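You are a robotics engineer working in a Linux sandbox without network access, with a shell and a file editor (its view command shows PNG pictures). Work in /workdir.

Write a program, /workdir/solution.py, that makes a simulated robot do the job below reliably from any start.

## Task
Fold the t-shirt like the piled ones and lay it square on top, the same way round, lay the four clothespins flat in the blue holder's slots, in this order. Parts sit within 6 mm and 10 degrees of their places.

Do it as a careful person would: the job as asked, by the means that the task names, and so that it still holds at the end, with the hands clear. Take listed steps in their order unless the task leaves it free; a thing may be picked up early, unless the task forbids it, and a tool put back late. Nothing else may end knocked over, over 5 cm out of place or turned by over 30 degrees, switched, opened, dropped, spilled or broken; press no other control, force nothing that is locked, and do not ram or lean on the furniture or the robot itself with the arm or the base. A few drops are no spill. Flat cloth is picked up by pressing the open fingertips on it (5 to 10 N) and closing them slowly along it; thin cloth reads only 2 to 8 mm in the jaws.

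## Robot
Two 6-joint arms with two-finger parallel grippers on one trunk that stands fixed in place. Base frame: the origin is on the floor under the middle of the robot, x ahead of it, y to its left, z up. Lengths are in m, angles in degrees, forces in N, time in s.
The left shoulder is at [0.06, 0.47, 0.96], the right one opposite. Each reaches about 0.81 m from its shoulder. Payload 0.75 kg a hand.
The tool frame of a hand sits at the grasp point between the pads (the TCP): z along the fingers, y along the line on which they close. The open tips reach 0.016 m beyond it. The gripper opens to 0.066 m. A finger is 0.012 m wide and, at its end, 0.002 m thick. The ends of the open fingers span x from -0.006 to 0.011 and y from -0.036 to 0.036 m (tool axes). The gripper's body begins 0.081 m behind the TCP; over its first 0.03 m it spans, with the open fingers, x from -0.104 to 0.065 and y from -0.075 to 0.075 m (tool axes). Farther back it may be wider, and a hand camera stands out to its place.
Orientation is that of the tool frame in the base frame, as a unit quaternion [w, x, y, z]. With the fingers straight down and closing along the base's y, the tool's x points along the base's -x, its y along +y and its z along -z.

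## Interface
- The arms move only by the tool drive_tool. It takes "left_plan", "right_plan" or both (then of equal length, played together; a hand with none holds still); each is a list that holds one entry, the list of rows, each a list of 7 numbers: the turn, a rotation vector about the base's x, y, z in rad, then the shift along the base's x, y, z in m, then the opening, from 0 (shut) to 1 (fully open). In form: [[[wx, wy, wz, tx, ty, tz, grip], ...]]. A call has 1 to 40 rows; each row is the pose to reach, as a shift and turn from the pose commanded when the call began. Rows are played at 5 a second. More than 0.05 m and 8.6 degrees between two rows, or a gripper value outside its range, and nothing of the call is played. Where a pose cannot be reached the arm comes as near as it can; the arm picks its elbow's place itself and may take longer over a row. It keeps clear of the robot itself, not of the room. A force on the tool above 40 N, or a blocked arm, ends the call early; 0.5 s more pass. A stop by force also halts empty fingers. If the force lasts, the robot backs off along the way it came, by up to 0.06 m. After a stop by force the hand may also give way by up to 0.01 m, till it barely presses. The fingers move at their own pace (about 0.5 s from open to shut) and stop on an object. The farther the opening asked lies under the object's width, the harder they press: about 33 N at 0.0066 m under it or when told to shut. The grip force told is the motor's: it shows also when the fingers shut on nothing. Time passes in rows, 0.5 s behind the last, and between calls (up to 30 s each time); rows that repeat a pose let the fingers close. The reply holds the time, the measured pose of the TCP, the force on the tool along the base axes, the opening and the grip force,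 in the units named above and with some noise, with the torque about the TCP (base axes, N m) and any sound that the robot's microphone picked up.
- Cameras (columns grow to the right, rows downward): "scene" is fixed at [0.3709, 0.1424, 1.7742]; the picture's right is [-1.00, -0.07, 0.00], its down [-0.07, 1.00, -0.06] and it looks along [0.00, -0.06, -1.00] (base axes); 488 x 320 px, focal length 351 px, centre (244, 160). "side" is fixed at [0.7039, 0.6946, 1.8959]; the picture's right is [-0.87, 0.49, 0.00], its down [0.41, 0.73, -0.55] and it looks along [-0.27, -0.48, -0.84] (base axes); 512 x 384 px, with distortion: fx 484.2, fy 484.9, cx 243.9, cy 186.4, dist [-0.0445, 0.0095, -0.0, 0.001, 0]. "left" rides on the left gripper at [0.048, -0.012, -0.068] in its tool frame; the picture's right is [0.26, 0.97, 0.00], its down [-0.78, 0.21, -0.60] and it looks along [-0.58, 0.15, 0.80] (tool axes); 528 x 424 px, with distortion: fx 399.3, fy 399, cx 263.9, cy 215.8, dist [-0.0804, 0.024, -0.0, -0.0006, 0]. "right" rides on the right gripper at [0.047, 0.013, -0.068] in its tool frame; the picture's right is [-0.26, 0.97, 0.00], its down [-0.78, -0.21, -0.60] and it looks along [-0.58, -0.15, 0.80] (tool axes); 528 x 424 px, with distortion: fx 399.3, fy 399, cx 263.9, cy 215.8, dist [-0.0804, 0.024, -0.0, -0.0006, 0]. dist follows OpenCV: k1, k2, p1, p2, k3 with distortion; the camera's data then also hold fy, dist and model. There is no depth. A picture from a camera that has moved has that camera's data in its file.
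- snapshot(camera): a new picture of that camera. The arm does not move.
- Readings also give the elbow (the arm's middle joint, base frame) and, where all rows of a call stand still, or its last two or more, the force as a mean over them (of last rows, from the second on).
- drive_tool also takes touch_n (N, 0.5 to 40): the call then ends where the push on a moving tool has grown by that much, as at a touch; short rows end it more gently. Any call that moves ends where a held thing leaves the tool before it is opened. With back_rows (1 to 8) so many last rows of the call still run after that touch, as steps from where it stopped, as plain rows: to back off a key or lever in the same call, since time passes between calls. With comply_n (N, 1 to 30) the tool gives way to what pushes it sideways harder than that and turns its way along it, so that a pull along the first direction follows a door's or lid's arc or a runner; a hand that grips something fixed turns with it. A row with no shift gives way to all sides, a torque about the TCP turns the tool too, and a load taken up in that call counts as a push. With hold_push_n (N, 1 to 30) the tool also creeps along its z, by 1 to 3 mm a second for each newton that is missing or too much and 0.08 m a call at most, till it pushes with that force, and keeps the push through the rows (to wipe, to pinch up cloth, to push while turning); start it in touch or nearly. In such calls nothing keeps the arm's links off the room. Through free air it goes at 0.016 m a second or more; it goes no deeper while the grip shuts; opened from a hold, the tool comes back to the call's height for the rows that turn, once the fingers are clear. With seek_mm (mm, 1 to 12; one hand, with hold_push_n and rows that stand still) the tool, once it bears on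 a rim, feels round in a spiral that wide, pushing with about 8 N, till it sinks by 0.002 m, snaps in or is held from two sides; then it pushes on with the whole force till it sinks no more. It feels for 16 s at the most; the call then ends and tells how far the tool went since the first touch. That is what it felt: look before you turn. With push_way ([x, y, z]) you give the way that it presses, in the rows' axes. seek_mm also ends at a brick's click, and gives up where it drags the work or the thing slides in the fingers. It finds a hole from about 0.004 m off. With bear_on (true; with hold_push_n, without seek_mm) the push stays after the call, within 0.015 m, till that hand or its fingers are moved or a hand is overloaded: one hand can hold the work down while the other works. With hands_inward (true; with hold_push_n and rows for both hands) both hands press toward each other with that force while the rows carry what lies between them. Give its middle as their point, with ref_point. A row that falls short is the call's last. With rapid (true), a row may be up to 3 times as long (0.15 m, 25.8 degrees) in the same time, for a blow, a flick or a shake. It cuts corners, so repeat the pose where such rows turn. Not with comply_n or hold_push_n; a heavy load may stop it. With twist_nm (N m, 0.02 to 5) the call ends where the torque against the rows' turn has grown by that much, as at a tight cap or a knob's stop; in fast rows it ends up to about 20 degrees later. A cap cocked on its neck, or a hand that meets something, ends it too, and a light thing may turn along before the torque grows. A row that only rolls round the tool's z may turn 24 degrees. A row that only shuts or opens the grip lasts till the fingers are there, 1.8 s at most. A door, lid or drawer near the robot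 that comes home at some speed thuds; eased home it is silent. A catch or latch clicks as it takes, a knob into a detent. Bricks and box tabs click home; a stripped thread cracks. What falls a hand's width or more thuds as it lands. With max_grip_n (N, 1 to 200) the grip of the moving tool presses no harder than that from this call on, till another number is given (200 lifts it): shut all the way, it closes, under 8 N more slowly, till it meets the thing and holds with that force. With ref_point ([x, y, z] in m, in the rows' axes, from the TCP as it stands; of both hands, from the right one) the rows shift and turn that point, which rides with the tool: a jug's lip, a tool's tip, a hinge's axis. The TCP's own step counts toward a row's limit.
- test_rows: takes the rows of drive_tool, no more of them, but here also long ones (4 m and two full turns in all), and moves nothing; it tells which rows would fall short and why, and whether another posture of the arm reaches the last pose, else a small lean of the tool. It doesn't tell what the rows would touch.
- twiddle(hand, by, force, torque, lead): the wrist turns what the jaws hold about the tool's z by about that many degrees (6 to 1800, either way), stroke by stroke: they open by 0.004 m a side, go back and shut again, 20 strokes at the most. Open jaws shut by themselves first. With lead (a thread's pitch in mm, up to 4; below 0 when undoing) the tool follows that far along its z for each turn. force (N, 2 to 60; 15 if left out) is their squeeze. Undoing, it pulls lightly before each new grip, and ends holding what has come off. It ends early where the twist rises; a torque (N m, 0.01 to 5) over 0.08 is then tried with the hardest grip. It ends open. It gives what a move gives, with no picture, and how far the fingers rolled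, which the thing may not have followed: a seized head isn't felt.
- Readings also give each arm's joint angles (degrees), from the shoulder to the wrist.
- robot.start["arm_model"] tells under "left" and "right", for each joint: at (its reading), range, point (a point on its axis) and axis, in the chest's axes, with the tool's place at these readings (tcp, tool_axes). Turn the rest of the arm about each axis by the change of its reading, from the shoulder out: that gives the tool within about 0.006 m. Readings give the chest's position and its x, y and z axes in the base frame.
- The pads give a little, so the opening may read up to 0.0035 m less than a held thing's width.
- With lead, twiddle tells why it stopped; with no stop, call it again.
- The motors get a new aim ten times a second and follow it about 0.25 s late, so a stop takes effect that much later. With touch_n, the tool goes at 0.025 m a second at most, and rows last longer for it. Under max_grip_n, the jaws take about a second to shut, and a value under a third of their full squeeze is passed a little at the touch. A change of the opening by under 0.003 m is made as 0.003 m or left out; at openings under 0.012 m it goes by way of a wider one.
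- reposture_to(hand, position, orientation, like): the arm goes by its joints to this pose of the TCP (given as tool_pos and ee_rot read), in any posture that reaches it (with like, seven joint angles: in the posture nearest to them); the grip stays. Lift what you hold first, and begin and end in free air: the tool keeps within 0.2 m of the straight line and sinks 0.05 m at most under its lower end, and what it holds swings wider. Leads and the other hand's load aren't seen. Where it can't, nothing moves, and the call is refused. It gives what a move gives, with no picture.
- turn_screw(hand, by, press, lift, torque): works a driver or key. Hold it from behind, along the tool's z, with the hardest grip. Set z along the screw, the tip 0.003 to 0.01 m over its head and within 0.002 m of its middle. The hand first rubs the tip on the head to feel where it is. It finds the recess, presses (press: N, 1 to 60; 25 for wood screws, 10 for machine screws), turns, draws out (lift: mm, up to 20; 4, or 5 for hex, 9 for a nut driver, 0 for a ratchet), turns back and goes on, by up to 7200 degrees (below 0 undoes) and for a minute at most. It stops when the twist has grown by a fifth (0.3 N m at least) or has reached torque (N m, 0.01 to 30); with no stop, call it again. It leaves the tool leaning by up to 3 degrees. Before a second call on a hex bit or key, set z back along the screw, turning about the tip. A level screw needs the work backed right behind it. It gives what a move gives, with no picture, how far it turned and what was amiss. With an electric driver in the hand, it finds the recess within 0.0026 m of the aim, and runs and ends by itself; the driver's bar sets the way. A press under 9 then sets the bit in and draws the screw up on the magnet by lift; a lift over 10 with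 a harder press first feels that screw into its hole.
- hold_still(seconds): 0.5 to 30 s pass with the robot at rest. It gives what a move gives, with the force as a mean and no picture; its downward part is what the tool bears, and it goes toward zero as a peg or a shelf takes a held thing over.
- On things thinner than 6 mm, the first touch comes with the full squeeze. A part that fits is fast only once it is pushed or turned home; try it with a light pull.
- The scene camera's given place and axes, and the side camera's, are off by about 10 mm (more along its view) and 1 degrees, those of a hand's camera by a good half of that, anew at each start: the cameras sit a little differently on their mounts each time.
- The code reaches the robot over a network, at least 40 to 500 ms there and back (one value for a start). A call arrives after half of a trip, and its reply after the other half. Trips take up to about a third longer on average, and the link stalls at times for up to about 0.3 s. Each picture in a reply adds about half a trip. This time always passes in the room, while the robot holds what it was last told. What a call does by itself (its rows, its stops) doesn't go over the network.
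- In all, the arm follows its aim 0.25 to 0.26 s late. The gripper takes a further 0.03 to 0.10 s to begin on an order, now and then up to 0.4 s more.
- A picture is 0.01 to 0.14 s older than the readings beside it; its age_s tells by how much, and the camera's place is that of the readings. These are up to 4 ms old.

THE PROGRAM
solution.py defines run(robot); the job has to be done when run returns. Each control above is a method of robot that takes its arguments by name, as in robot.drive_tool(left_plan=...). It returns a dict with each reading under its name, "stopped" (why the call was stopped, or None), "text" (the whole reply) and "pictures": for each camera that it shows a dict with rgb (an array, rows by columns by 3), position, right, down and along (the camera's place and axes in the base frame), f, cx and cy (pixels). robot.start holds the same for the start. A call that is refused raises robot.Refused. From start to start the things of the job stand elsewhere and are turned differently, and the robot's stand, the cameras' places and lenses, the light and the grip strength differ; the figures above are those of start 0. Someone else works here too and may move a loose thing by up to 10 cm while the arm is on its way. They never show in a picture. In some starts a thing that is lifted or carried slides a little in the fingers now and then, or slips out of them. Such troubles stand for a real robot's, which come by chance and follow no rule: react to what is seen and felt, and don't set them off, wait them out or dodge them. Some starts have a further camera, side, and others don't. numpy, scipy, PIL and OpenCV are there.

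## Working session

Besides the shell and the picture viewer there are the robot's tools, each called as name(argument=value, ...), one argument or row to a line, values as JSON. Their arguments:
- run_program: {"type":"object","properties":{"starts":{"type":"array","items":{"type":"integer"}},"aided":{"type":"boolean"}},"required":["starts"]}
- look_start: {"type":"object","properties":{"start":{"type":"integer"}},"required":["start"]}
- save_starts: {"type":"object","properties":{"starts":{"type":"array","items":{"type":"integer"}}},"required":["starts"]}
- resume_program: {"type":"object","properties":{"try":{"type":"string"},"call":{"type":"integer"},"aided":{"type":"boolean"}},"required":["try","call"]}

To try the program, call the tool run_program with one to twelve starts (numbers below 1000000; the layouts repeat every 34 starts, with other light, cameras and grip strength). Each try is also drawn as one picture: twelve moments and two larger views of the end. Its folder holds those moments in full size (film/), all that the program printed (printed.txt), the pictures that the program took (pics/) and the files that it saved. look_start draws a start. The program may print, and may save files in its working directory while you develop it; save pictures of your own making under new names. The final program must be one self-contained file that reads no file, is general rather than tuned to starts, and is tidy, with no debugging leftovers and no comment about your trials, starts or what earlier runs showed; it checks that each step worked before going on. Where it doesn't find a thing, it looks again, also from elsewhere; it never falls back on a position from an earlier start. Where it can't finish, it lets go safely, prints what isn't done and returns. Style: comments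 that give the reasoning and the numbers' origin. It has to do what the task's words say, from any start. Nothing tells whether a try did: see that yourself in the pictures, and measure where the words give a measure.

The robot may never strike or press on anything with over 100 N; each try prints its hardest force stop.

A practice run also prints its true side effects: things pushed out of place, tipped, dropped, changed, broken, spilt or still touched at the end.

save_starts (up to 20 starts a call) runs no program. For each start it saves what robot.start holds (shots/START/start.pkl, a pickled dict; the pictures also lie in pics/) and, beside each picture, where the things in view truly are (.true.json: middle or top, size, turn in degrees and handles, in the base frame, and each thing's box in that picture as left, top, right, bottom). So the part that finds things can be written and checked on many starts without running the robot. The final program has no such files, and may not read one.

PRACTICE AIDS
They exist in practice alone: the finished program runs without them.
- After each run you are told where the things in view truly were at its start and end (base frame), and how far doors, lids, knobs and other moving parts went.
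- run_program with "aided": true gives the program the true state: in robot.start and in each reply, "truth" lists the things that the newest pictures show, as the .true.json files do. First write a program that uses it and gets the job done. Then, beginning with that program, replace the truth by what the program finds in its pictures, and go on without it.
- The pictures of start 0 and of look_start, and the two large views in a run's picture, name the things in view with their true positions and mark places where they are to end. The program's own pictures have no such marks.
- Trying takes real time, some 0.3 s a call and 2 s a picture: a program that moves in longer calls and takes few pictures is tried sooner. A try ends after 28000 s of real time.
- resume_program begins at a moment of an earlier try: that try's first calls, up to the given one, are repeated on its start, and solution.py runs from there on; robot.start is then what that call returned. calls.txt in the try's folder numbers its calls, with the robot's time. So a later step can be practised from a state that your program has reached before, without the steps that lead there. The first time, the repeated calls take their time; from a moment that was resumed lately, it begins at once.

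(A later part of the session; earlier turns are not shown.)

```bash
cd /workdir; cat dev/dbg.py dev/xc.py dev/xd.py
```

```text
import pickle, time
LOG = open('log.txt', 'w')
np.set_printoptions(suppress=True, linewidth=170, precision=4)
def log(*a): print(*a, file=LOG, flush=True)
TRUTH = [None]
def thing(name):
    return [t for t in TRUTH[0] or [] if t['name'] == name]
def true_frame(truth):
    sh = [t for t in truth if t['name'] == 'orange t-shirt'][0]
    oc = np.array(sh['own_corners']); o = (oc[0] + oc[1]) / 2
    return Frame(o[0], o[1], heading_of(np.array(sh['neck']) - o))
def report(S, tag):
    sh = thing('orange t-shirt')
    if not sh: log(tag, 'no truth'); return
    sh = sh[0]
    log('>>', tag, [tuple(int(round(1000 * x)) for x in [*S.local(np.array(p)), p[2] - TABLE]) for p in sh['own_corners'] + [sh['neck']]], sh['lies_open'], round((sh['top_z'] - TABLE) * 1000))
def keep(p, tag, at=None):
    pic = dict(rgb=p.rgb, f=p.K[0, 0], fy=p.K[1, 1], cx=p.K[0, 2], cy=p.K[1, 2], dist=p.dist, position=p.place, right=p.axes[:, 0], down=p.axes[:, 1], along=p.axes[:, 2])
    pickle.dump(dict(pic=pic, truth=TRUTH[0], at=at, extra={k: v for k, v in vars(p).items() if k != 'rgb'}), open(f'{tag}.pkl', 'wb'))
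    return p
def snap(arm, tag, at=None):
    p = arm.look(); TRUTH[0] = arm.reading.get('truth'); return keep(p, tag, at)
def fixed(robot, cam, tag):
    if cam not in robot.start['pictures']: cam = 'scene'
    r = robot.snapshot(camera=cam); TRUTH[0] = r.get('truth'); return keep(Picture(r['pictures'][cam]), tag)
def show(arm, tag, S=None):
    r = arm.reading; tip = arm.tip
    if S is not None: tip = np.r_[S.local(tip), tip[2] - TABLE]
    log(f"{tag} t={r['clock']} w={time.time()%10000:.0f} {arm.side[0]} tip={(tip*1000).round(1)} z={arm.axes[:,2].round(2)} q={np.degrees(arm.joints).round()} F={arm.force} gap={arm.gap} gf={r[arm.side+'_grasp_force']} {(r.get('stopped') or '')[:70]}")
LEFT_VIEWS = [(0.2, 0, 0.42, -15, -10), (0.25, 0.1, 0.3, -60, 0), (0.1, -0.05, 0.3, -90, -20), (0.3, -0.17, 0.25, -20, 20), (0.28, 0.1, 0.3, 60, 0), (0.02, 0.12, 0.2, 80, -10)]
RIGHT_VIEWS = [(0.2, -0.1, 0.45, 45, 10), (0.3, -0.2, 0.3, 40, 25), (0.2, -0.1, 0.45, 80, 10), (0.05, -0.12, 0.3, 130, 0)]
def setup(robot, both=False):
    rd = dict(robot.start); L, R = Arm(robot, 'left', rd), Arm(robot, 'right', rd); S = true_frame(robot.start['truth']); pics = []
    for arm, views in ((L, LEFT_VIEWS), (R, RIGHT_VIEWS))[:1 + both]:
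        for u, v, d, yaw, lean in views:
            arm.move([arm.view_pose(S(u, v), d, yaw, lean)]); pics.append(snap(arm, f'C{len(pics)}'))
        if both and arm is L: L.move([(np.array([0.3, 0.5, 1.0]), tool_axes(0))])
    if both: R.move([(np.array([0.3, -0.35, 1.0]), tool_axes(0))])
    S1, miss = calibrate([L, R][:1 + both], pics, S)
    log('calib', np.degrees(L.offsets).round(2), np.degrees(R.offsets).round(2), (S.local(S1.origin) * 1000).round(1), round(S1.yaw - S.yaw, 2), (np.array(miss) * 1000).round(1))
    return L, R, S1, S

_move = move
def move(ways, *a, **k):
    ok = _move(ways, *a, **k)
    for arm, way in ways.items():
        miss = np.linalg.norm(arm.tip - way[-1][0]); text = arm.reading['text'].split('\n')
        if miss > 0.025 or not ok: log('   SHORT', arm.side, round(miss, 3), way[-1][0].round(3), (arm.reading['stopped'] or '')[:70], [l[:5] + l[55:150] for l in text if 'short' in l][:1])
    return ok
def refit(pictures, frame, spot, radius, polygon=SHIRT):
    points = np.concatenate([p.on_plane(cloth_rim(p), RIM_Z) for p in pictures])
    points = thinned(points[np.linalg.norm(points[:, :2] - frame(*spot)[:2], axis=1) < radius], 200)
    def moved(x):
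        yaw = frame.yaw + np.degrees(x[2]); o = frame(*spot) + [x[0], x[1], 0] - spot[0] * unit(yaw) - spot[1] * unit(yaw + 90)
        return Frame(o[0], o[1], yaw)
    x = robust_fit(lambda x: signed_distance(moved(x).local(points), polygon), np.array([0.02, 0.02, 0.15]), (0.02, 0.008, 0.003))
    log('  refit', len(points), (x * [1000, 1000, 57.3]).round(1), np.median(abs(signed_distance(moved(x).local(points), polygon))).round(4))
    return moved(x)
def pinch_axes(arm, spot, inward, hand, tilt):
    """hand=+1: camera faces 90 deg left of inward"""
    yaw = inward + 90 * hand
    out = wrap(heading_of(spot - SHOULDER[arm.side]) - yaw)
    for lean in range(0, 41):
        R = tipped(lean, yaw if abs(out) < 90 else yaw + 180) @ tool_axes(yaw, tilt, inward)
        if spare_reach(arm.side, spot, R) > 0.015: break
    return R
def edge_pinch(arm, edge, inward, hand, S, gap=0.022, outside=0.004, tilt=8, push=6, tag='p'):
    spot = edge + unit(inward) * (gap / 2 - outside); op = gap / FULL_GAP
    R = pinch_axes(arm, spot, inward, hand, tilt)
    arm.move([(spot + UP * 0.06, R)], grip=op)
    arm.move([(spot + UP * 0.022, R)])
    arm.move([(spot + UP * 0.013, R)]); arm.settle(spot + UP * 0.013, R, 0.0015); show(arm, 'hover', S)
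    arm.move([(spot + UP * 0.006, R)]); show(arm, 'low', S)
    wig = arm.axes[:, 0] * [1, 1, 0] * 0.0003; n = 5
    arm.send([[0] * 6 + [op]] * 3 + [[0, 0, 0, *(wig * (k % 2 * 2 - 1)), op * (1 - k / n)] for k in range(1, n + 1)] + [[0] * 7], hold_push_n=push, push_way=[0, 0, -1]); show(arm, 'pinch', S)
    return R
def carry(arm, start, end, R0, R1, arc, S, T, zend=0.02, bow=np.zeros(3), tag='f'):
    mid, half = (start + end) / 2, (start - end) / 2; r = np.linalg.norm(half)
    way = []
    for a in np.arange(15, 181, 15):
        p = mid + half * np.cos(np.radians(a)) + (UP * arc * r + bow) * np.sin(np.radians(a)) + UP * (0.008 + (zend - 0.008) * a / 180)
        way.append((p, within_reach(arm.side, p, blend(R0, R1, a / 180))))
    arm.move(way[:-1]); arm.move(way[-1:]); show(arm, 'down', S)
def release(arm, S, op=0.22):
    R, p = arm.axes, arm.tip
    arm.send([[0] * 6 + [op]])
    back = -R[:, 2] * [1, 1, 0]; back /= max(np.linalg.norm(back), 0.3)
    way = [p + back * 0.025 + UP * 0.008, p + back * 0.035 + UP * 0.06]
    arm.move([(w, within_reach(arm.side, w, R)) for w in way], pace=0.6)
CUFF0, CUFF1 = np.array([0.250, 0.204]), np.array([0.342, 0.261])
def fold_edge(L, S, T, sg, u, du, F, arc=0.8, slack=0.012, tag='h'):
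    R0 = edge_pinch(L, S(u, sg * 0.166), S.yaw - sg * 90, sg, S)
    R1 = tool_axes(S.yaw, 45, S.yaw + sg * 90)
    carry(L, S(u, sg * 0.159), S(u + du, sg * (2 * F - 0.166 + 0.008 + slack)), R0, R1, arc, S, T)
    release(L, S)
def fold_cuff(L, S, T, sg, s, du, F, arc=0.6, bow=0.0, slack=0.012, tag='c', tn=32):
    u, w = CUFF0 + s * (CUFF1 - CUFF0)
    L.move([L.view_pose(S(u - 0.03, sg * (w - 0.02)), 0.22, S.yaw + sg * 32, 0)], grip=1)
    C = refit([snap(L, tag + 'v')], S.shifted(-0.035 + sg * w * sg * 0.21, -sg * 0.02 - sg * 0.21 * u, sg * 12), (u, sg * w), 0.075); report(T, tag + 'v')
    R0 = edge_pinch(L, C(u, sg * w), C.yaw + sg * (32 - 90), sg, S)
    R1 = tool_axes(S.yaw - sg * tn, 45, S.yaw - sg * tn + sg * 90)
    u1, w1 = u + 0.527 * 0.008, w - 0.85 * 0.008
    carry(L, C(u1, sg * w1), S(u1 + du, sg * (2 * F - w1 + slack)), R0, R1, arc, S, T, bow=S.u * bow)
    release(L, S)
def overview(L, S, T, tag):
    L.move([L.view_pose(S(0.14, 0.02), 0.44, S.yaw - 15, -12)], grip=1)
    p = snap(L, tag); report(T, tag); return p

def blob(p, near, z, yaw):
    res = 0.002; g = np.arange(-0.35, 0.35, res); F = Frame(near[0], near[1], yaw)
    U, V = np.meshgrid(g, g, indexing='ij'); uv = p.pixels(F.origin + U[..., None] * F.u + V[..., None] * F.v + UP * z).astype(np.float32)
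    m = cv2.remap(colours(p.rgb)[0].astype(np.uint8), uv[..., 0], uv[..., 1], cv2.INTER_NEAREST)
    m = cv2.morphologyEx(m, cv2.MORPH_CLOSE, np.ones((5, 5), np.uint8))
    cs = [c for c in cv2.findContours(m, cv2.RETR_EXTERNAL, cv2.CHAIN_APPROX_NONE)[0] if cv2.contourArea(c) > 1500]
    c = max(cs, key=lambda c: cv2.pointPolygonTest(c, (175, 175), True))
    (cv_, cu), (a, b), ang = cv2.minAreaRect(c)
    d = wrap(-ang, 90); e = np.array([np.cos(np.radians(d)), np.sin(np.radians(d))]); P = c[:, 0, ::-1] * res - 0.35
    pu, pv = P @ e, P @ [-e[1], e[0]]
    B = F.shifted(0, 0, d).shifted(pu.min(), (pv.min() + pv.max()) / 2)
    log('  blob', B.origin.round(3), round(B.yaw, 1), 'len', round(np.ptp(pu), 3), 'wid', round(np.ptp(pv), 3), 'fill', round(cv2.contourArea(c) / a / b, 2))
    return B, np.ptp(pu), np.ptp(pv)
def park(arm):
    t = arm.tip; p = np.array([0.3, -0.52 * MIRROR[arm.side], 1.02]); up = np.r_[t[:2], max(t[2], 0.9)]
    arm.move([(up, within_reach(arm.side, up, arm.axes)), (p, tool_axes(0))], grip=1)

def fold_side(L, S, T, sg, s, du, F, arc, zend, tag, slack=0.012, tn=32, bow=0.0):
    u, w = CUFF0 + s * (CUFF1 - CUFF0)
    L.move([L.view_pose(S(u - 0.01, sg * (w - 0.01)), 0.22, S.yaw + sg * 32, 0)], grip=1)
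    C = refit([snap(L, tag + 'v')], S, (u, sg * w), 0.075); report(T, tag + 'v')
    R0 = edge_pinch(L, C(u, sg * w), C.yaw + sg * (32 - 90), sg, S)
    R1 = tool_axes(S.yaw - sg * tn, 45, S.yaw - sg * tn + sg * 90)
    u1, w1 = u + 0.527 * 0.008, w - 0.85 * 0.008
    carry(L, C(u1, sg * w1), S(u1 + du, sg * (2 * F - w1 + slack)), R0, R1, arc, S, T, zend=zend, bow=S.u * bow)
    release(L, S)
def slide(arm, c0, c1, yaw, dyaw, S, push=4, z=0.012):
    R = within_reach(arm.side, c0, tool_axes(yaw))
    arm.move([(c0 + UP * (z + 0.05), R)], grip=1); arm.move([(c0 + UP * z, R)])
    arm.send([[0] * 6 + [1]] * 5, hold_push_n=push, push_way=[0, 0, -1]); show(arm, 'press', S)
    t = arm.tip; end = t + (c1 - c0) * [1, 1, 0]; n = int(abs(dyaw) // 20) + 1
    arm.move([(t + (end - t) * k / n, about_z(np.radians(dyaw * k / n)) @ arm.axes) for k in range(1, n + 1)], pace=0.5, hold_push_n=push, push_way=[0, 0, -1]); show(arm, 'slid', S)
    arm.move([(arm.tip + UP * 0.06, arm.axes)])
def top_view(arm, spot, dist, yaw, tag):
    for lean in range(-20, 30, 3):
        R = tool_axes(yaw, lean); tip = spot - R @ (np.array([-0.42, -0.15 * MIRROR[arm.side], 0.89]) * dist + [0.045, 0, -0.084])
        if spare_reach(arm.side, tip, R) > 0.02: break
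    arm.move([(tip, R)], grip=1); return snap(arm, tag, spot)
def outline(p, near, z):
    m = cv2.morphologyEx(colours(p.rgb)[0].astype(np.uint8), cv2.MORPH_CLOSE, np.ones((5, 5), np.uint8))
    cs = [c for c in cv2.findContours(m, cv2.RETR_EXTERNAL, cv2.CHAIN_APPROX_NONE)[0] if cv2.contourArea(c) > 1500]
    c = max(cs, key=lambda c: cv2.pointPolygonTest(c, tuple(map(float, p.pixels(near))), True))
    return p.on_plane(c[:, 0], near[2] + z)
def plan_lay(P, half):
    best = None
    for phi in range(-30, 70, 2):
        for du in np.arange(-0.15, 0.03, 0.01):
            for dv in np.arange(-0.03, 0.12, 0.01):
                A = P.shifted(du, dv, phi - P.yaw); r = lambda s, u, v: np.linalg.norm((A(u, v) - SHOULDER[s])[:2])
                if r('left', 0.10, half) > 0.795 or r('right', 0.10, -half) > 0.795 or r('left', -0.105, half) > 0.76: continue
                cost = np.hypot(du, dv) + 0.0012 * abs(phi - P.yaw)
                if best is None or cost < best[0]: best = cost, A
    return best[1]
def level_axes(side, tip, yaw):
    for lean in range(0, 42):
        R = tool_axes(yaw, lean)
        if spare_reach(side, tip, R) > 0.02: break
    return R
def press_move(arm, c0, c1, yaw, dyaw, S, push=4, z=0.012, early=1.0):
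    n = int(max(abs(dyaw) / 10, np.linalg.norm(c1 - c0) / 0.04)) + 1
    lean = max(np.degrees(np.arccos(-level_axes(arm.side, c0 + (c1 - c0) * t, yaw + dyaw * t)[2, 2])) for t in (0, 0.5, 1))
    R = tool_axes(yaw, lean)
    arm.move([(c0 + UP * (z + 0.05), R)], grip=1); arm.move([(c0 + UP * z, R)])
    arm.send([[0] * 6 + [1]] * 6, hold_push_n=push, push_way=[0, 0, -1]); show(arm, 'press', S)
    t = arm.tip; d = (c1 - c0) * [1, 1, 0]
    arm.move([(t + d * min(1, early * k / n), about_z(np.radians(dyaw * k / n)) @ arm.axes) for k in range(1, n + 1)], pace=0.6, hold_push_n=push, push_way=[0, 0, -1]); show(arm, 'slid', S)
    arm.move([(arm.tip + UP * 0.06, arm.axes)])
def scoop(Rt, spot, m, alpha, beta, B, sgap=0.045):
    R = tipped(beta, m) @ tool_axes(m + 90, alpha); yv = -R[:, 1] * np.sign(R[2, 1]); out = unit(m)
    tip = spot - out * 0.006 + UP * 0.009 - yv * sgap / 2; log('spare', spare_reach('right', tip, R))
    Rt.move([(tip + out * 0.04 + UP * 0.1, R)], grip=sgap / FULL_GAP)
    Rt.move([(tip + out * 0.025 + UP * 0.02, R)]); Rt.move([(tip + out * 0.022 + UP * 0.003, R)]); snap(Rt, 's0'); show(Rt, 's0', B)
    Rt.move([(tip, R)], pace=0.3); Rt.send([[0] * 6 + [0]]); snap(Rt, 's2'); show(Rt, 's2', B)
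def back_off(arms):
    play({a: [[0] * 6 + [0.35]] for a in arms}); ways = {}
    for arm in arms:
        R, p = arm.axes, arm.tip; back = -R[:, 2] * [1, 1, 0]; back /= np.linalg.norm(back)
        ways[arm] = [(p + back * 0.04 + UP * 0.005, R), (p + back * 0.07 + UP * 0.1, R)]
    move(ways, pace=0.5)
def unbend(arm):
    q0 = arm.joints + arm.offsets; q1 = np.radians([50, 10, 80, 0, 90, 50]) * [0.3, 1, 1, 1, 1, 0.3]
    arm.move([forward(arm.side, q0 + (q1 - q0) * np.array([t * t, t ** 0.5, t, t, t, t])) for t in np.linspace(0.05, 1, 20)], grip=1)
```

```bash
cd /workdir; cat dev/xe.py dev/x8.py; cat lay.py; cat show.py crop.py
```

```text
def pointing(lean, toward): return tipped(lean, toward) @ -UP
def aimed(R, fingers):
    axis = np.cross(R[:, 2], fingers); size = np.linalg.norm(axis)
    return turn(axis / max(size, 1e-9) * np.arctan2(size, R[:, 2] @ fingers)) @ R
def reaching(side, tip, ideal, lean, toward, margin=0.012):
    """ideal axes with the fingers swung to the reachable direction nearest the wanted"""
    away = heading_of(tip - SHOULDER[side]); wanted = pointing(lean, toward)
    if spare_reach(side, tip, aimed(ideal, wanted)) >= margin: return aimed(ideal, wanted)
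    best = outward_axes(side, tip, lean, away, margin + 0.01)[:, 2]
    for share in np.linspace(0, 1, 21):
        d = wanted * (1 - share) + best * share; R = aimed(ideal, d / np.linalg.norm(d))
        if spare_reach(side, tip, R) >= margin: break
    return R
def rect(p, guess, length, z, long=False):
    B, ln, wd = blob(p, guess(length / 2, 0), z, guess.yaw)
    if long and wd > ln:
        c = B(ln / 2, 0); yaw = guess.yaw + wrap(B.yaw + 90 - guess.yaw, 180); ln, wd = wd, ln; B = Frame(c[0], c[1], yaw).shifted(-ln / 2, 0); log('  turned', yaw)
    return B, ln, wd
def sides(p, B, u, z, wd):
    o = B.local(p.on_plane(cloth_rim(p), TABLE + z)); o = o[(abs(o[:, 0] - u) < 0.01) & (abs(o[:, 1]) < wd / 2 + 0.02)]
    lo, hi = o[o[:, 1] < -0.04, 1], o[o[:, 1] > 0.04, 1]
    out = (np.median(lo) if len(lo) else -wd / 2, np.median(hi) if len(hi) else wd / 2); log('  sides', np.round(out, 3), len(lo), len(hi)); return out
def side_axes(arm, spot, inward, yaw, tilt):
    along = yaw if abs(wrap(heading_of(spot - SHOULDER[arm.side]) - yaw)) < 90 else yaw + 180
    for k in range(0, 41):
        R = tipped(k, along) @ tool_axes(yaw, tilt + k / 4, inward)
        if spare_reach(arm.side, spot, R) > 0.012: break
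    log('  side_axes', arm.side, k, round(np.linalg.norm((spot - SHOULDER[arm.side])[:2]), 3)); return R
def side_pinch(grips, B, gap, outside, tilt, thick, push=6):
    """grips: {arm: (edge point, inward, yaw)}"""
    op = gap / FULL_GAP; poses = {}
    for arm, (edge, inward, yaw) in grips.items():
        spot = edge + unit(inward) * (gap / 2 - outside); poses[arm] = spot, side_axes(arm, spot, inward, yaw, tilt)
    move({a: [(s + UP * 0.1, R)] for a, (s, R) in poses.items()}, grip=op)
    move({a: [(s + UP * (thick + 0.022), R)] for a, (s, R) in poses.items()})
    for arm, (s, R) in poses.items():
        arm.move([(s + UP * (thick + 0.012), R)]); arm.settle(s + UP * (thick + 0.012), R, 0.0015); snap(arm, f'h{arm.side[0]}{int(thick * 1000)}')
        arm.move([(s + UP * (0.006 + thick / 3), R)], pace=0.5); show(arm, 'low', B)
        n = 5; shift = unit(grips[arm][1]) * gap * 0.35
        arm.send([[0] * 6 + [op]] * 3 + [[0, 0, 0, *(shift * k / n), op * (1 - k / n)] for k in range(1, n + 1)] + [[0, 0, 0, *shift, 0]], hold_push_n=push, push_way=[0, 0, -1]); show(arm, 'pinch', B)
        if arm.reading['stopped']: arm.send([[0] * 7])
def held(side, F, u, half, z, flip, lean, inset=25):
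    """pose of a side grip: F(u, +-half), cloth corner flipped by `flip` from trailing ahead (0) to trailing behind (180)"""
    sg = -MIRROR[side]; tip = F(u, sg * half, z); inward = F.yaw - sg * 90
    ideal = turn(F.v * np.radians(flip)) @ tool_axes(F.yaw + 180, 90, inward)
    return tip, reaching(side, tip, ideal, lean, inward + sg * inset)
def let_go(arms, wide=0.025, out=0.03):
    ways = {}
    for arm in arms:
        R = arm.axes; ways[arm] = [(arm.tip + UP * abs(R[2, 1]) * (wide - arm.gap) / 2, R)]
    move(ways, grip=wide / FULL_GAP, pace=0.5); play({a: [[0] * 6 + [a.grip]] for a in arms})
    for arm in arms:
        R, p = arm.axes, arm.tip; back = -R[:, 2] * [1, 1, 0]; back /= np.linalg.norm(back)
        if hasattr(arm, 'out'): back = back + arm.out; back /= np.linalg.norm(back)
        ways[arm] = [(p + back * out + UP * 0.01, R), (p + back * (out + 0.035) + UP * 0.09, R)]
    move(ways, pace=0.5)
def goto(arm, tip, R, grip=None, n=12):
    q0 = arm.joints + arm.offsets; q1 = inverse(arm.side, tip, R, np.zeros(6)); log('  goto', np.degrees(q0).round(), np.degrees(q1).round())
    arm.move([forward(arm.side, q0 + (q1 - q0) * t) for t in np.linspace(1 / n, 1, n)], grip=grip)
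def press_path(arm, spots, yaws, S, push=4, z=0.012, pace=0.6):
    lean = max(np.degrees(np.arccos(-level_axes(arm.side, c, y)[2, 2])) for c, y in zip(spots, yaws))
    R = tool_axes(yaws[0], lean); c0 = spots[0]
    goto(arm, c0 + UP * (z + 0.08), R, 1); arm.move([(c0 + UP * (z + 0.03), R)]); arm.move([(c0 + UP * z, R)])
    arm.send([[0] * 6 + [1]] * 6, hold_push_n=push, push_way=[0, 0, -1]); show(arm, 'press', S)
    t, R = arm.tip, arm.axes; way = []
    for a, b, ya, yb in zip(spots, spots[1:], yaws, yaws[1:]):
        n = int(max(abs(yb - ya) / 6, np.linalg.norm(b - a) / 0.024)) + 1
        way += [(t + (a + (b - a) * k / n - c0), about_z(np.radians(ya + (yb - ya) * k / n - yaws[0])) @ R) for k in range(1, n + 1)]
    arm.move(way, hold_push_n=push, push_way=[0, 0, -1]); show(arm, 'slid', S)
    arm.move([(arm.tip + UP * 0.07, arm.axes)])
V = {  # option, du, gap, tilt, ramp power
 2: ('Y', 0.038, 0.026, 10, 1.4), 3: ('Y', 0.036, 0.032, 12, 1.4), 7: ('Y', 0.038, 0.026, 10, 1.8), 9: ('Y', 0.040, 0.032, 8, 1.2),
 0: ('Y', 0.036, 0.026, 10, 1.4), 30: ('Y', 0.038, 0.022, 10, 1.6),
 4: ('Z', 0.038, 0.026, 10, 1.4), 10: ('Z', 0.036, 0.032, 12, 1.2), 33: ('Z', 0.040, 0.026, 10, 1.8), 8: ('Z', 0.038, 0.022, 10, 1.4),
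}
def run(robot):
    L, Rt, S, T = setup(robot, True); S0 = S
    v = V[start_id(robot)]; log(v); opt, du, gap, tilt, power = v; F = 0.093
    TRUTH[0] = robot.start['truth']
    if not thing('folded orange t-shirt') or len(thing('clothespin')) < 4: Rt.move([Rt.view_pose(np.array([0.52, -0.12, 0.78]), 0.45, 20, 0)]); snap(Rt, 'tmp'); park(Rt)
    pile = max(thing('folded orange t-shirt'), key=lambda t: t['centre'][2]); log('pile', pile['centre'], pile['yaw'])
    c = S0(*T.local(np.array(pile['centre']))); P = Frame(c[0], c[1], pile['yaw'] + 90 + S0.yaw - T.yaw); PT = Frame(*pile['centre'][:2], pile['yaw'] + 90)
    ylim = max(t['centre'][1] + 0.042 * abs(np.sin(np.radians(t['yaw']))) + 0.008 for t in thing('clothespin')) + 0.02
    ylim = max(ylim, 0.0); hx = S0.origin[0]; log('ylim', ylim, 'hem', S0.origin)
    fold_side(L, S, T, 1, 0.5, du, F, 0.5, 0.022, 'l')
    d = 0.0
    while np.linalg.norm((S(0.29, -0.225 + d) - SHOULDER['left'])[:2]) > 0.66: d += 0.01
    if d > 0.015:
        slide(L, S(0.22, 0.06), S(0.22, 0.06 + d), S.yaw - 90, 0, S); S = S.shifted(0, d)
        S = refit([overview(L, S, T, 'V1b')], S, (0.22, -0.2), 0.25)
    fold_side(L, S, T, -1, 0.5, du, F, 0.5, 0.03, 'r')
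    B, ln, wd = rect(overview(L, S, T, 'V2'), S, 0.44, 0.006, True)
    G = Frame(max(0.31, hx - 0.01), ylim + 0.095, 0)
    if opt == 'Y':
        press_path(L, [B(0.235, 0), G(0.235, 0)], [B.yaw - 90, G.yaw - 90], B)
    else:
        c = np.array([hx + 0.22, S0.origin[1] + 0.05, TABLE]); c[0] = min(c[0], 0.56)
        press_path(L, [B(0.235, 0), c, c, G(0.21, 0)], [B.yaw + 90, B.yaw + 80, -105, -110], B)
    p = overview(L, G, T, 'V2b'); B, ln, wd = rect(p, G, 0.44, 0.006, True)
    if opt == 'Z' and abs(B.yaw) > 6:
        press_path(L, [B(0.36, 0), G(0.36, 0)], [B.yaw - 90, -90], B)
        p = overview(L, G, T, 'V2c'); B, ln, wd = rect(p, G, 0.44, 0.006, True)
    def pick(B, ug, wd, thick, tag, gap):
        p = top_view(L, B(ug + 0.02, 0), 0.28, B.yaw - 15, tag); lo, hi = sides(p, B, ug, thick * 0.6, wd)
        goto(L, B(ug, hi + 0.03, 0.2), tool_axes(B.yaw + 180, 10, B.yaw - 90)); goto(Rt, B(ug + 0.03, lo - 0.08, 0.2), within_reach('right', B(ug + 0.03, lo - 0.08, 0.2), tool_axes(B.yaw + 180, 15, B.yaw + 90)))
        side_pinch({Rt: (B(ug, lo), B.yaw + 90, B.yaw + 180), L: (B(ug, hi), B.yaw - 90, B.yaw + 180)}, B, gap, 0.006, tilt + (thick > 0.012) * 5, thick)
        a, b = L.tip, Rt.tip; m = (a + b) / 2; return Frame(m[0], m[1], B.yaw), np.linalg.norm((a - b)[:2]) / 2 + 0.002
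    def go(way, half, pace=0.7):
        move({a: [held(a.side, F, u, half, z, flip, lean) for F, u, z, flip, lean in way] for a in (L, Rt)}, pace=pace)
    A, half = pick(B, 0.022 if opt == 'Y' else 0.045, wd, 0.008, 'e1', gap); log('half', half)
    H = 0.2; adv = 0.195 if opt == 'Y' else 0.19; top = 0.0
    while np.linalg.norm((A(top + adv, -half) - SHOULDER['right'])[:2]) > 0.745 and A(top, 0)[0] > hx - 0.03: top -= 0.005
    log('top', top)
    go([(A, top * t, 0.015 + (H - 0.015) * t, 90 * t ** 0.7, 15 + 20 * t) for t in np.linspace(0.1, 1, 10)], half); show(L, 'top', A); show(Rt, 'top', A); fixed(robot, 'side', 'top'); report(A, 'top')
    go([(A, top + adv * t, 0.028 + (H - 0.028) * (1 - t ** power), 90 + 90 * t ** 1.5, 35 + 10 * t) for t in np.linspace(0.1, 1, 12)], half); show(L, 'end', A); show(Rt, 'end', A); fixed(robot, 'side', 'down'); report(A, 'down')
    L.out, Rt.out = A.v, -A.v; let_go([L, Rt]); park(Rt)
    G = A.shifted(top - 0.01, 0)
    p = top_view(L, G(0.11, 0), 0.36, -20, 'V3'); B, ln, wd = rect(p, G, 0.22, 0.012); report(B, 'V3')
    w = unit(P.yaw - 52); ug = 0.07
    if opt == 'Y':
        c = np.array([max(hx + 0.12, 0.42), ylim + 0.16, TABLE]); G = Frame(max(0.29, hx - 0.03), ylim + 0.1, 0)
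        press_path(L, [B(ln / 2, 0), c, c, G(ln / 2, 0)], [B.yaw - 135, B.yaw - 125, 45, 50], B, z=0.018)
        p = top_view(L, G(0.11, 0), 0.36, -20, 'V4'); B, ln, wd = rect(p, G, 0.22, 0.012); report(B, 'V4')
        A, half = pick(B, 0.048, wd, 0.022, 'e2', gap + 0.008); log('half', half); drop = ln - 0.048; s = 0.03
        while np.linalg.norm((P(ug, half) - w * s - SHOULDER['left'])[:2]) > 0.755: s += 0.005
        E = Frame(*(P.origin - w * s)[:2], P.yaw); log('s', s)
        go([(A, 0.06 * t, 0.025 + 0.235 * t, 90 * t ** 0.7, 18 + 17 * t) for t in np.linspace(0.1, 1, 10)], half); show(L, 'hang', A); show(Rt, 'hang', A)
        a, b = A(0.06, 0), E(ug - drop - 0.03, 0)
        go([(Frame(*(a + (b - a) * t)[:2], A.yaw + (E.yaw - A.yaw) * t), 0, 0.26, 90, 35) for t in np.linspace(0.2, 1, 5)], half); fixed(robot, 'side', 'y0')
        base = 0.042 if s < 0.05 else 0.0
        go([(E, ug - (drop + 0.03) * (1 - t), 0.075 + (base + drop - 0.075) * (1 - t ** power), 90 + 90 * t ** 1.5, 35 + 10 * t) for t in np.linspace(0, 1, 12)], half); show(L, 'laid', P); show(Rt, 'laid', P); fixed(robot, 'side', 'y1'); report(PT, 'y1')
        L.out = E.v; let_go([L], 0.035); unbend(L)
    else:
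        s = 0.0; u = ln - 0.047
        lo, hi = sides(top_view(L, B(u - 0.02, -0.02), 0.28, B.yaw - 15, 'e2'), B, u, 0.013, wd); park(L)
        side_pinch({Rt: (B(u, lo), B.yaw + 90, B.yaw)}, B, gap + 0.008, 0.006, tilt + 5, 0.022); half = wd / 2 - 0.012
        t0 = Rt.tip; E = Frame(*(P.origin - w * 0.2)[:2], P.yaw); s = 0.2; e = E(ug, -half)
        Rt.move([held('right', Frame(*(t0 + (e - t0) * t)[:2], B.yaw + (P.yaw - B.yaw) * t), 0, 0, 0.03 + 0.05 * min(1, 2 * t), 180, 40) for t in np.linspace(0.05, 1, 8)], pace=0.6)
    L.move([L.view_pose(P(-0.03, 0.1, 0.03), 0.5, -40, 15)], grip=1); snap(L, 'y2'); report(PT, 'y2')
    Rt.move([held('right', Frame(*(P.origin - w * s * (1 - t))[:2], P.yaw), ug, half, 0.075 - 0.008 * t, 180, 45) for t in np.linspace(0.1, 1, 8)], pace=0.5); show(Rt, 'dragged', P); snap(L, 'y3'); report(PT, 'y3')
    Rt.out = -P.v; let_go([Rt], 0.035); snap(L, 'y4'); park(L); unbend(Rt)
    top_view(Rt, P(-0.03, 0, 0.05), 0.42, 25, 'V5'); report(PT, 'V5'); park(Rt); fixed(robot, 'side', 'end')
import json,glob,numpy as np
exec(open('dev/f1_geom.py').read())
def layouts():
    out={}
    for s in range(40):
        th={}
        for f in glob.glob(f'shots/{s}/pics/*.true.json'):
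            d=json.load(open(f)); d=d['things'] if isinstance(d,dict) and 'things' in d else d
            for t in d:
                if 'centre' in t: th[(t['name'],tuple(t['centre']))]=t
        o=out.setdefault(s%34,{}); o.update(th)
    res={}
    for k,th in out.items():
        T=list(th.values()); g=lambda n:[t for t in T if t['name']==n]
        sh=g('orange t-shirt')[0]; oc=np.array(sh['own_corners']); o=(oc[0]+oc[1])/2
        pl=g('folded orange t-shirt'); P=None
        if pl: p=max(pl,key=lambda t:t['centre'][2]); P=Frame(*p['centre'][:2],wrap(p['yaw']+90))
        res[k]=dict(S=Frame(o[0],o[1],heading_of(np.array(sh['neck'])-o)),P=P,pins=g('clothespin'),holder=g('blue holder'),all=T)
    return res
if __name__=='__main__':
    for k,l in sorted(layouts().items()):
        S,P=l['S'],l['P']
        if P is None: print(k,'nopile',S.origin[:2].round(2)); continue
        r=lambda s,p:np.linalg.norm((p-SHOULDER[s])[:2])
        print(f"{k:2d} hem {S.origin[0]:.2f} {S.origin[1]:.2f} {S.yaw:3.0f} pile {P.origin[0]:.2f} {P.origin[1]:5.2f} {P.yaw:3.0f} | R side u=.09/.05/0: {r('right',P(.09,-.09)):.2f} {r('right',P(.05,-.09)):.2f} {r('right',P(0,-.09)):.2f} farmid {r('right',P(.11,0)):.2f} | L far {r('left',P(.1,.07)):.2f} near {r('left',P(-.11,.07)):.2f} | pinsmaxy {max(p['centre'][1] for p in l['pins'])-S.origin[1]:.2f} n{len(l['pins'])}")
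"""show.py run tag[,tag..] [starts..]: rectified views around the shirt"""
from scipy.spatial.transform import Rotation as Rot
import sys,glob,pickle,os,numpy as np,cv2
exec(open('dev/cam.py').read())
from mont import mont
run,tags=sys.argv[1],sys.argv[2].split(',')
dirs=[f'runs/{run}_start{s}' for s in sys.argv[3:]] or sorted(glob.glob(f'runs/{run}_*'))
res=float(os.environ.get('RES',0.0015)); W=float(os.environ.get('W',0.29)); L=float(os.environ.get('L',0.27)); Z=float(os.environ.get('Z',0.745))
ims=[]
for d in dirs:
  for tag in tags:
    f=f'{d}/{tag}.pkl'
    if not os.path.exists(f): ims.append(np.zeros((10,10,3),np.uint8)); continue
    D=pickle.load(open(f,'rb'))
    if os.environ.get('RAW'):
        im=cv2.resize(D['pic']['rgb'],None,fx=float(os.environ['RAW']),fy=float(os.environ['RAW']),interpolation=cv2.INTER_AREA)
    else:
        sh=[t for t in D['truth'] or [] if t['name']=='orange t-shirt']
        c=sh[0]['centre'] if sh else D.get('at',[0.53,0.28])
        im=ortho(D['pic'],Z,(c[0]-L,c[0]+L),(c[1]-W,c[1]+W),res)
    cv2.putText(im,d.split('start')[1]+' '+tag,(3,14),0,0.5,(255,0,255),1); ims.append(im)
mont(ims,int(os.environ.get('C',4)),'pics/a.png')
"""crop.py run tags starts.. : crops of fixed-camera pictures around the shirt (env H half size px, K zoom, C cols)"""
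import pickle,cv2,numpy as np,sys,os,glob
from mont import mont
run,tags=sys.argv[1],sys.argv[2].split(','); H=int(os.environ.get('H',80)); K=float(os.environ.get('K',1.5)); ims=[]
for d in [f'runs/{run}_start{s}' for s in sys.argv[3:]] or sorted(glob.glob(f'runs/{run}_*')):
  for tag in tags:
    if not os.path.exists(f'{d}/{tag}.pkl'): ims.append(np.zeros((10,10,3),np.uint8)); continue
    D=pickle.load(open(f'{d}/{tag}.pkl','rb')); p=D['pic']; sh=[t for t in D['truth'] or [] if t['name']=='orange t-shirt']
    c=np.array(sh[0]['centre'] if sh else [0.62,-0.12,0.85])-p['position']; z=c@p['along']
    x,y=int(p['cx']+p['f']*(c@p['right'])/z),int(p['cy']+p['f']*(c@p['down'])/z); x=min(max(x,0),500)+300; y=min(max(y,0),400)+300
    im=cv2.resize(cv2.copyMakeBorder(p['rgb'],300,400,300,400,0)[y-H:y+H,x-H:x+H],None,fx=K,fy=K,interpolation=cv2.INTER_CUBIC)
    cv2.putText(im,d.split('start')[1]+' '+tag,(3,14),0,0.5,(255,0,255),1); ims.append(im)
mont(ims,int(os.environ.get('C',5)),'pics/a.png')
```

```bash
cd /workdir; python3 lay.py | head -50
```

```text
 0 hem 0.35 0.39   1 pile 0.68 -0.06  31 | R side u=.09/.05/0: 0.83 0.79 0.74 farmid 0.85 | L far 0.79 near 0.72 | pinsmaxy -0.28 n4
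 1 hem 0.33 0.24  -1 pile 0.61 -0.22 -10 | R side u=.09/.05/0: 0.64 0.60 0.56 farmid 0.70 | L far 0.92 near 0.76 | pinsmaxy -0.25 n4
 2 hem 0.34 0.25   0 pile 0.66 -0.13  -3 | R side u=.09/.05/0: 0.73 0.69 0.65 farmid 0.78 | L far 0.88 near 0.72 | pinsmaxy -0.25 n4
 3 hem 0.30 0.22   1 pile 0.62 -0.21  17 | R side u=.09/.05/0: 0.70 0.66 0.61 farmid 0.72 | L far 0.86 near 0.77 | pinsmaxy -0.26 n4
 4 hem 0.35 0.24  -4 pile 0.61 -0.22   0 | R side u=.09/.05/0: 0.66 0.62 0.58 farmid 0.71 | L far 0.90 near 0.77 | pinsmaxy -0.28 n4
 5 hem 0.30 0.21  10 pile 0.59 -0.19  -5 | R side u=.09/.05/0: 0.64 0.60 0.55 farmid 0.69 | L far 0.87 near 0.72 | pinsmaxy -0.20 n4
 6 hem 0.26 0.25  -3 pile 0.60 -0.25  11 | R side u=.09/.05/0: 0.67 0.63 0.58 farmid 0.69 | L far 0.89 near 0.79 | pinsmaxy -0.29 n4
 7 hem 0.36 0.25  -6 pile 0.73 -0.20   6 | R side u=.09/.05/0: 0.79 0.75 0.70 farmid 0.83 | L far 0.97 near 0.83 | pinsmaxy -0.27 n4
 8 hem 0.30 0.24  -3 pile 0.67 -0.24  10 | R side u=.09/.05/0: 0.73 0.69 0.64 farmid 0.76 | L far 0.93 near 0.82 | pinsmaxy -0.32 n4
 9 hem 0.22 0.29  -2 pile 0.51 -0.20   3 | R side u=.09/.05/0: 0.57 0.54 0.49 farmid 0.62 | L far 0.80 near 0.69 | pinsmaxy -0.26 n4
10 hem 0.28 0.24  -1 pile 0.58 -0.19  17 | R side u=.09/.05/0: 0.67 0.63 0.58 farmid 0.70 | L far 0.82 near 0.74 | pinsmaxy -0.32 n4
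11 nopile [0.35 0.31]
12 hem 0.30 0.21   1 pile 0.63 -0.22  10 | R side u=.09/.05/0: 0.69 0.65 0.61 farmid 0.73 | L far 0.89 near 0.78 | pinsmaxy -0.25 n4
13 hem 0.29 0.32   4 pile 0.62 -0.10  -5 | R side u=.09/.05/0: 0.70 0.66 0.62 farmid 0.76 | L far 0.84 near 0.67 | pinsmaxy -0.24 n4
14 hem 0.33 0.28  -2 pile 0.65 -0.18  -5 | R side u=.09/.05/0: 0.70 0.66 0.62 farmid 0.75 | L far 0.92 near 0.76 | pinsmaxy -0.26 n4
15 hem 0.32 0.30  -1 pile 0.70 -0.10  -6 | R side u=.09/.05/0: 0.77 0.73 0.69 farmid 0.83 | L far 0.90 near 0.72 | pinsmaxy -0.24 n4
16 hem 0.30 0.34   0 pile 0.62 -0.16  10 | R side u=.09/.05/0: 0.71 0.67 0.62 farmid 0.75 | L far 0.84 near 0.73 | pinsmaxy -0.25 n4
17 hem 0.26 0.19   4 pile 0.63 -0.21  20 | R side u=.09/.05/0: 0.71 0.67 0.62 farmid 0.73 | L far 0.87 near 0.79 | pinsmaxy -0.22 n4
18 hem 0.24 0.34  -3 pile 0.58 -0.10 -25 | R side u=.09/.05/0: 0.62 0.60 0.57 farmid 0.70 | L far 0.85 near 0.65 | pinsmaxy -0.32 n4
19 hem 0.37 0.26  -2 pile 0.69 -0.17  23 | R side u=.09/.05/0: 0.79 0.75 0.70 farmid 0.81 | L far 0.88 near 0.80 | pinsmaxy -0.24 n4
20 hem 0.27 0.26  -2 pile 0.59 -0.25   1 | R side u=.09/.05/0: 0.63 0.59 0.54 farmid 0.67 | L far 0.90 near 0.77 | pinsmaxy -0.29 n4
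21 hem 0.29 0.30   0 pile 0.64 -0.16   1 | R side u=.09/.05/0: 0.71 0.67 0.62 farmid 0.76 | L far 0.88 near 0.74 | pinsmaxy -0.24 n4
22 hem 0.40 0.28   0 pile 0.64 -0.20   2 | R side u=.09/.05/0: 0.70 0.66 0.61 farmid 0.75 | L far 0.91 near 0.77 | pinsmaxy -0.29 n4
23 hem 0.34 0.25   0 pile 0.65 -0.21   5 | R side u=.09/.05/0: 0.71 0.67 0.62 farmid 0.75 | L far 0.91 near 0.78 | pinsmaxy -0.23 n4
24 hem 0.27 0.26   5 pile 0.53 -0.20   4 | R side u=.09/.05/0: 0.59 0.55 0.51 farmid 0.64 | L far 0.82 near 0.70 | pinsmaxy -0.27 n4
25 hem 0.29 0.20   0 pile 0.66 -0.23   1 | R side u=.09/.05/0: 0.70 0.66 0.61 farmid 0.74 | L far 0.94 near 0.80 | pinsmaxy -0.22 n4
26 hem 0.29 0.37  -2 pile 0.63 -0.07  26 | R side u=.09/.05/0: 0.78 0.74 0.69 farmid 0.81 | L far 0.77 near 0.69 | pinsmaxy -0.31 n4
27 hem 0.29 0.30   0 pile 0.54 -0.14   1 | R side u=.09/.05/0: 0.62 0.59 0.54 farmid 0.68 | L far 0.79 near 0.66 | pinsmaxy -0.24 n4
28 hem 0.33 0.28   1 pile 0.65 -0.21  -2 | R side u=.09/.05/0: 0.69 0.65 0.61 farmid 0.74 | L far 0.92 near 0.77 | pinsmaxy -0.24 n4
29 nopile [0.34 0.32]
30 hem 0.27 0.29   2 pile 0.59 -0.14 -15 | R side u=.09/.05/0: 0.63 0.60 0.56 farmid 0.71 | L far 0.86 near 0.68 | pinsmaxy -0.31 n4
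31 hem 0.33 0.33  -1 pile 0.69 -0.15   1 | R side u=.09/.05/0: 0.76 0.72 0.67 farmid 0.81 | L far 0.91 near 0.76 | pinsmaxy -0.26 n4
32 hem 0.35 0.28   4 pile 0.69 -0.20  -7 | R side u=.09/.05/0: 0.73 0.70 0.65 farmid 0.79 | L far 0.96 near 0.80 | pinsmaxy -0.23 n4
33 hem 0.21 0.22   1 pile 0.60 -0.14 -15 | R side u=.09/.05/0: 0.64 0.61 0.57 farmid 0.72 | L far 0.87 near 0.69 | pinsmaxy -0.29 n4
```

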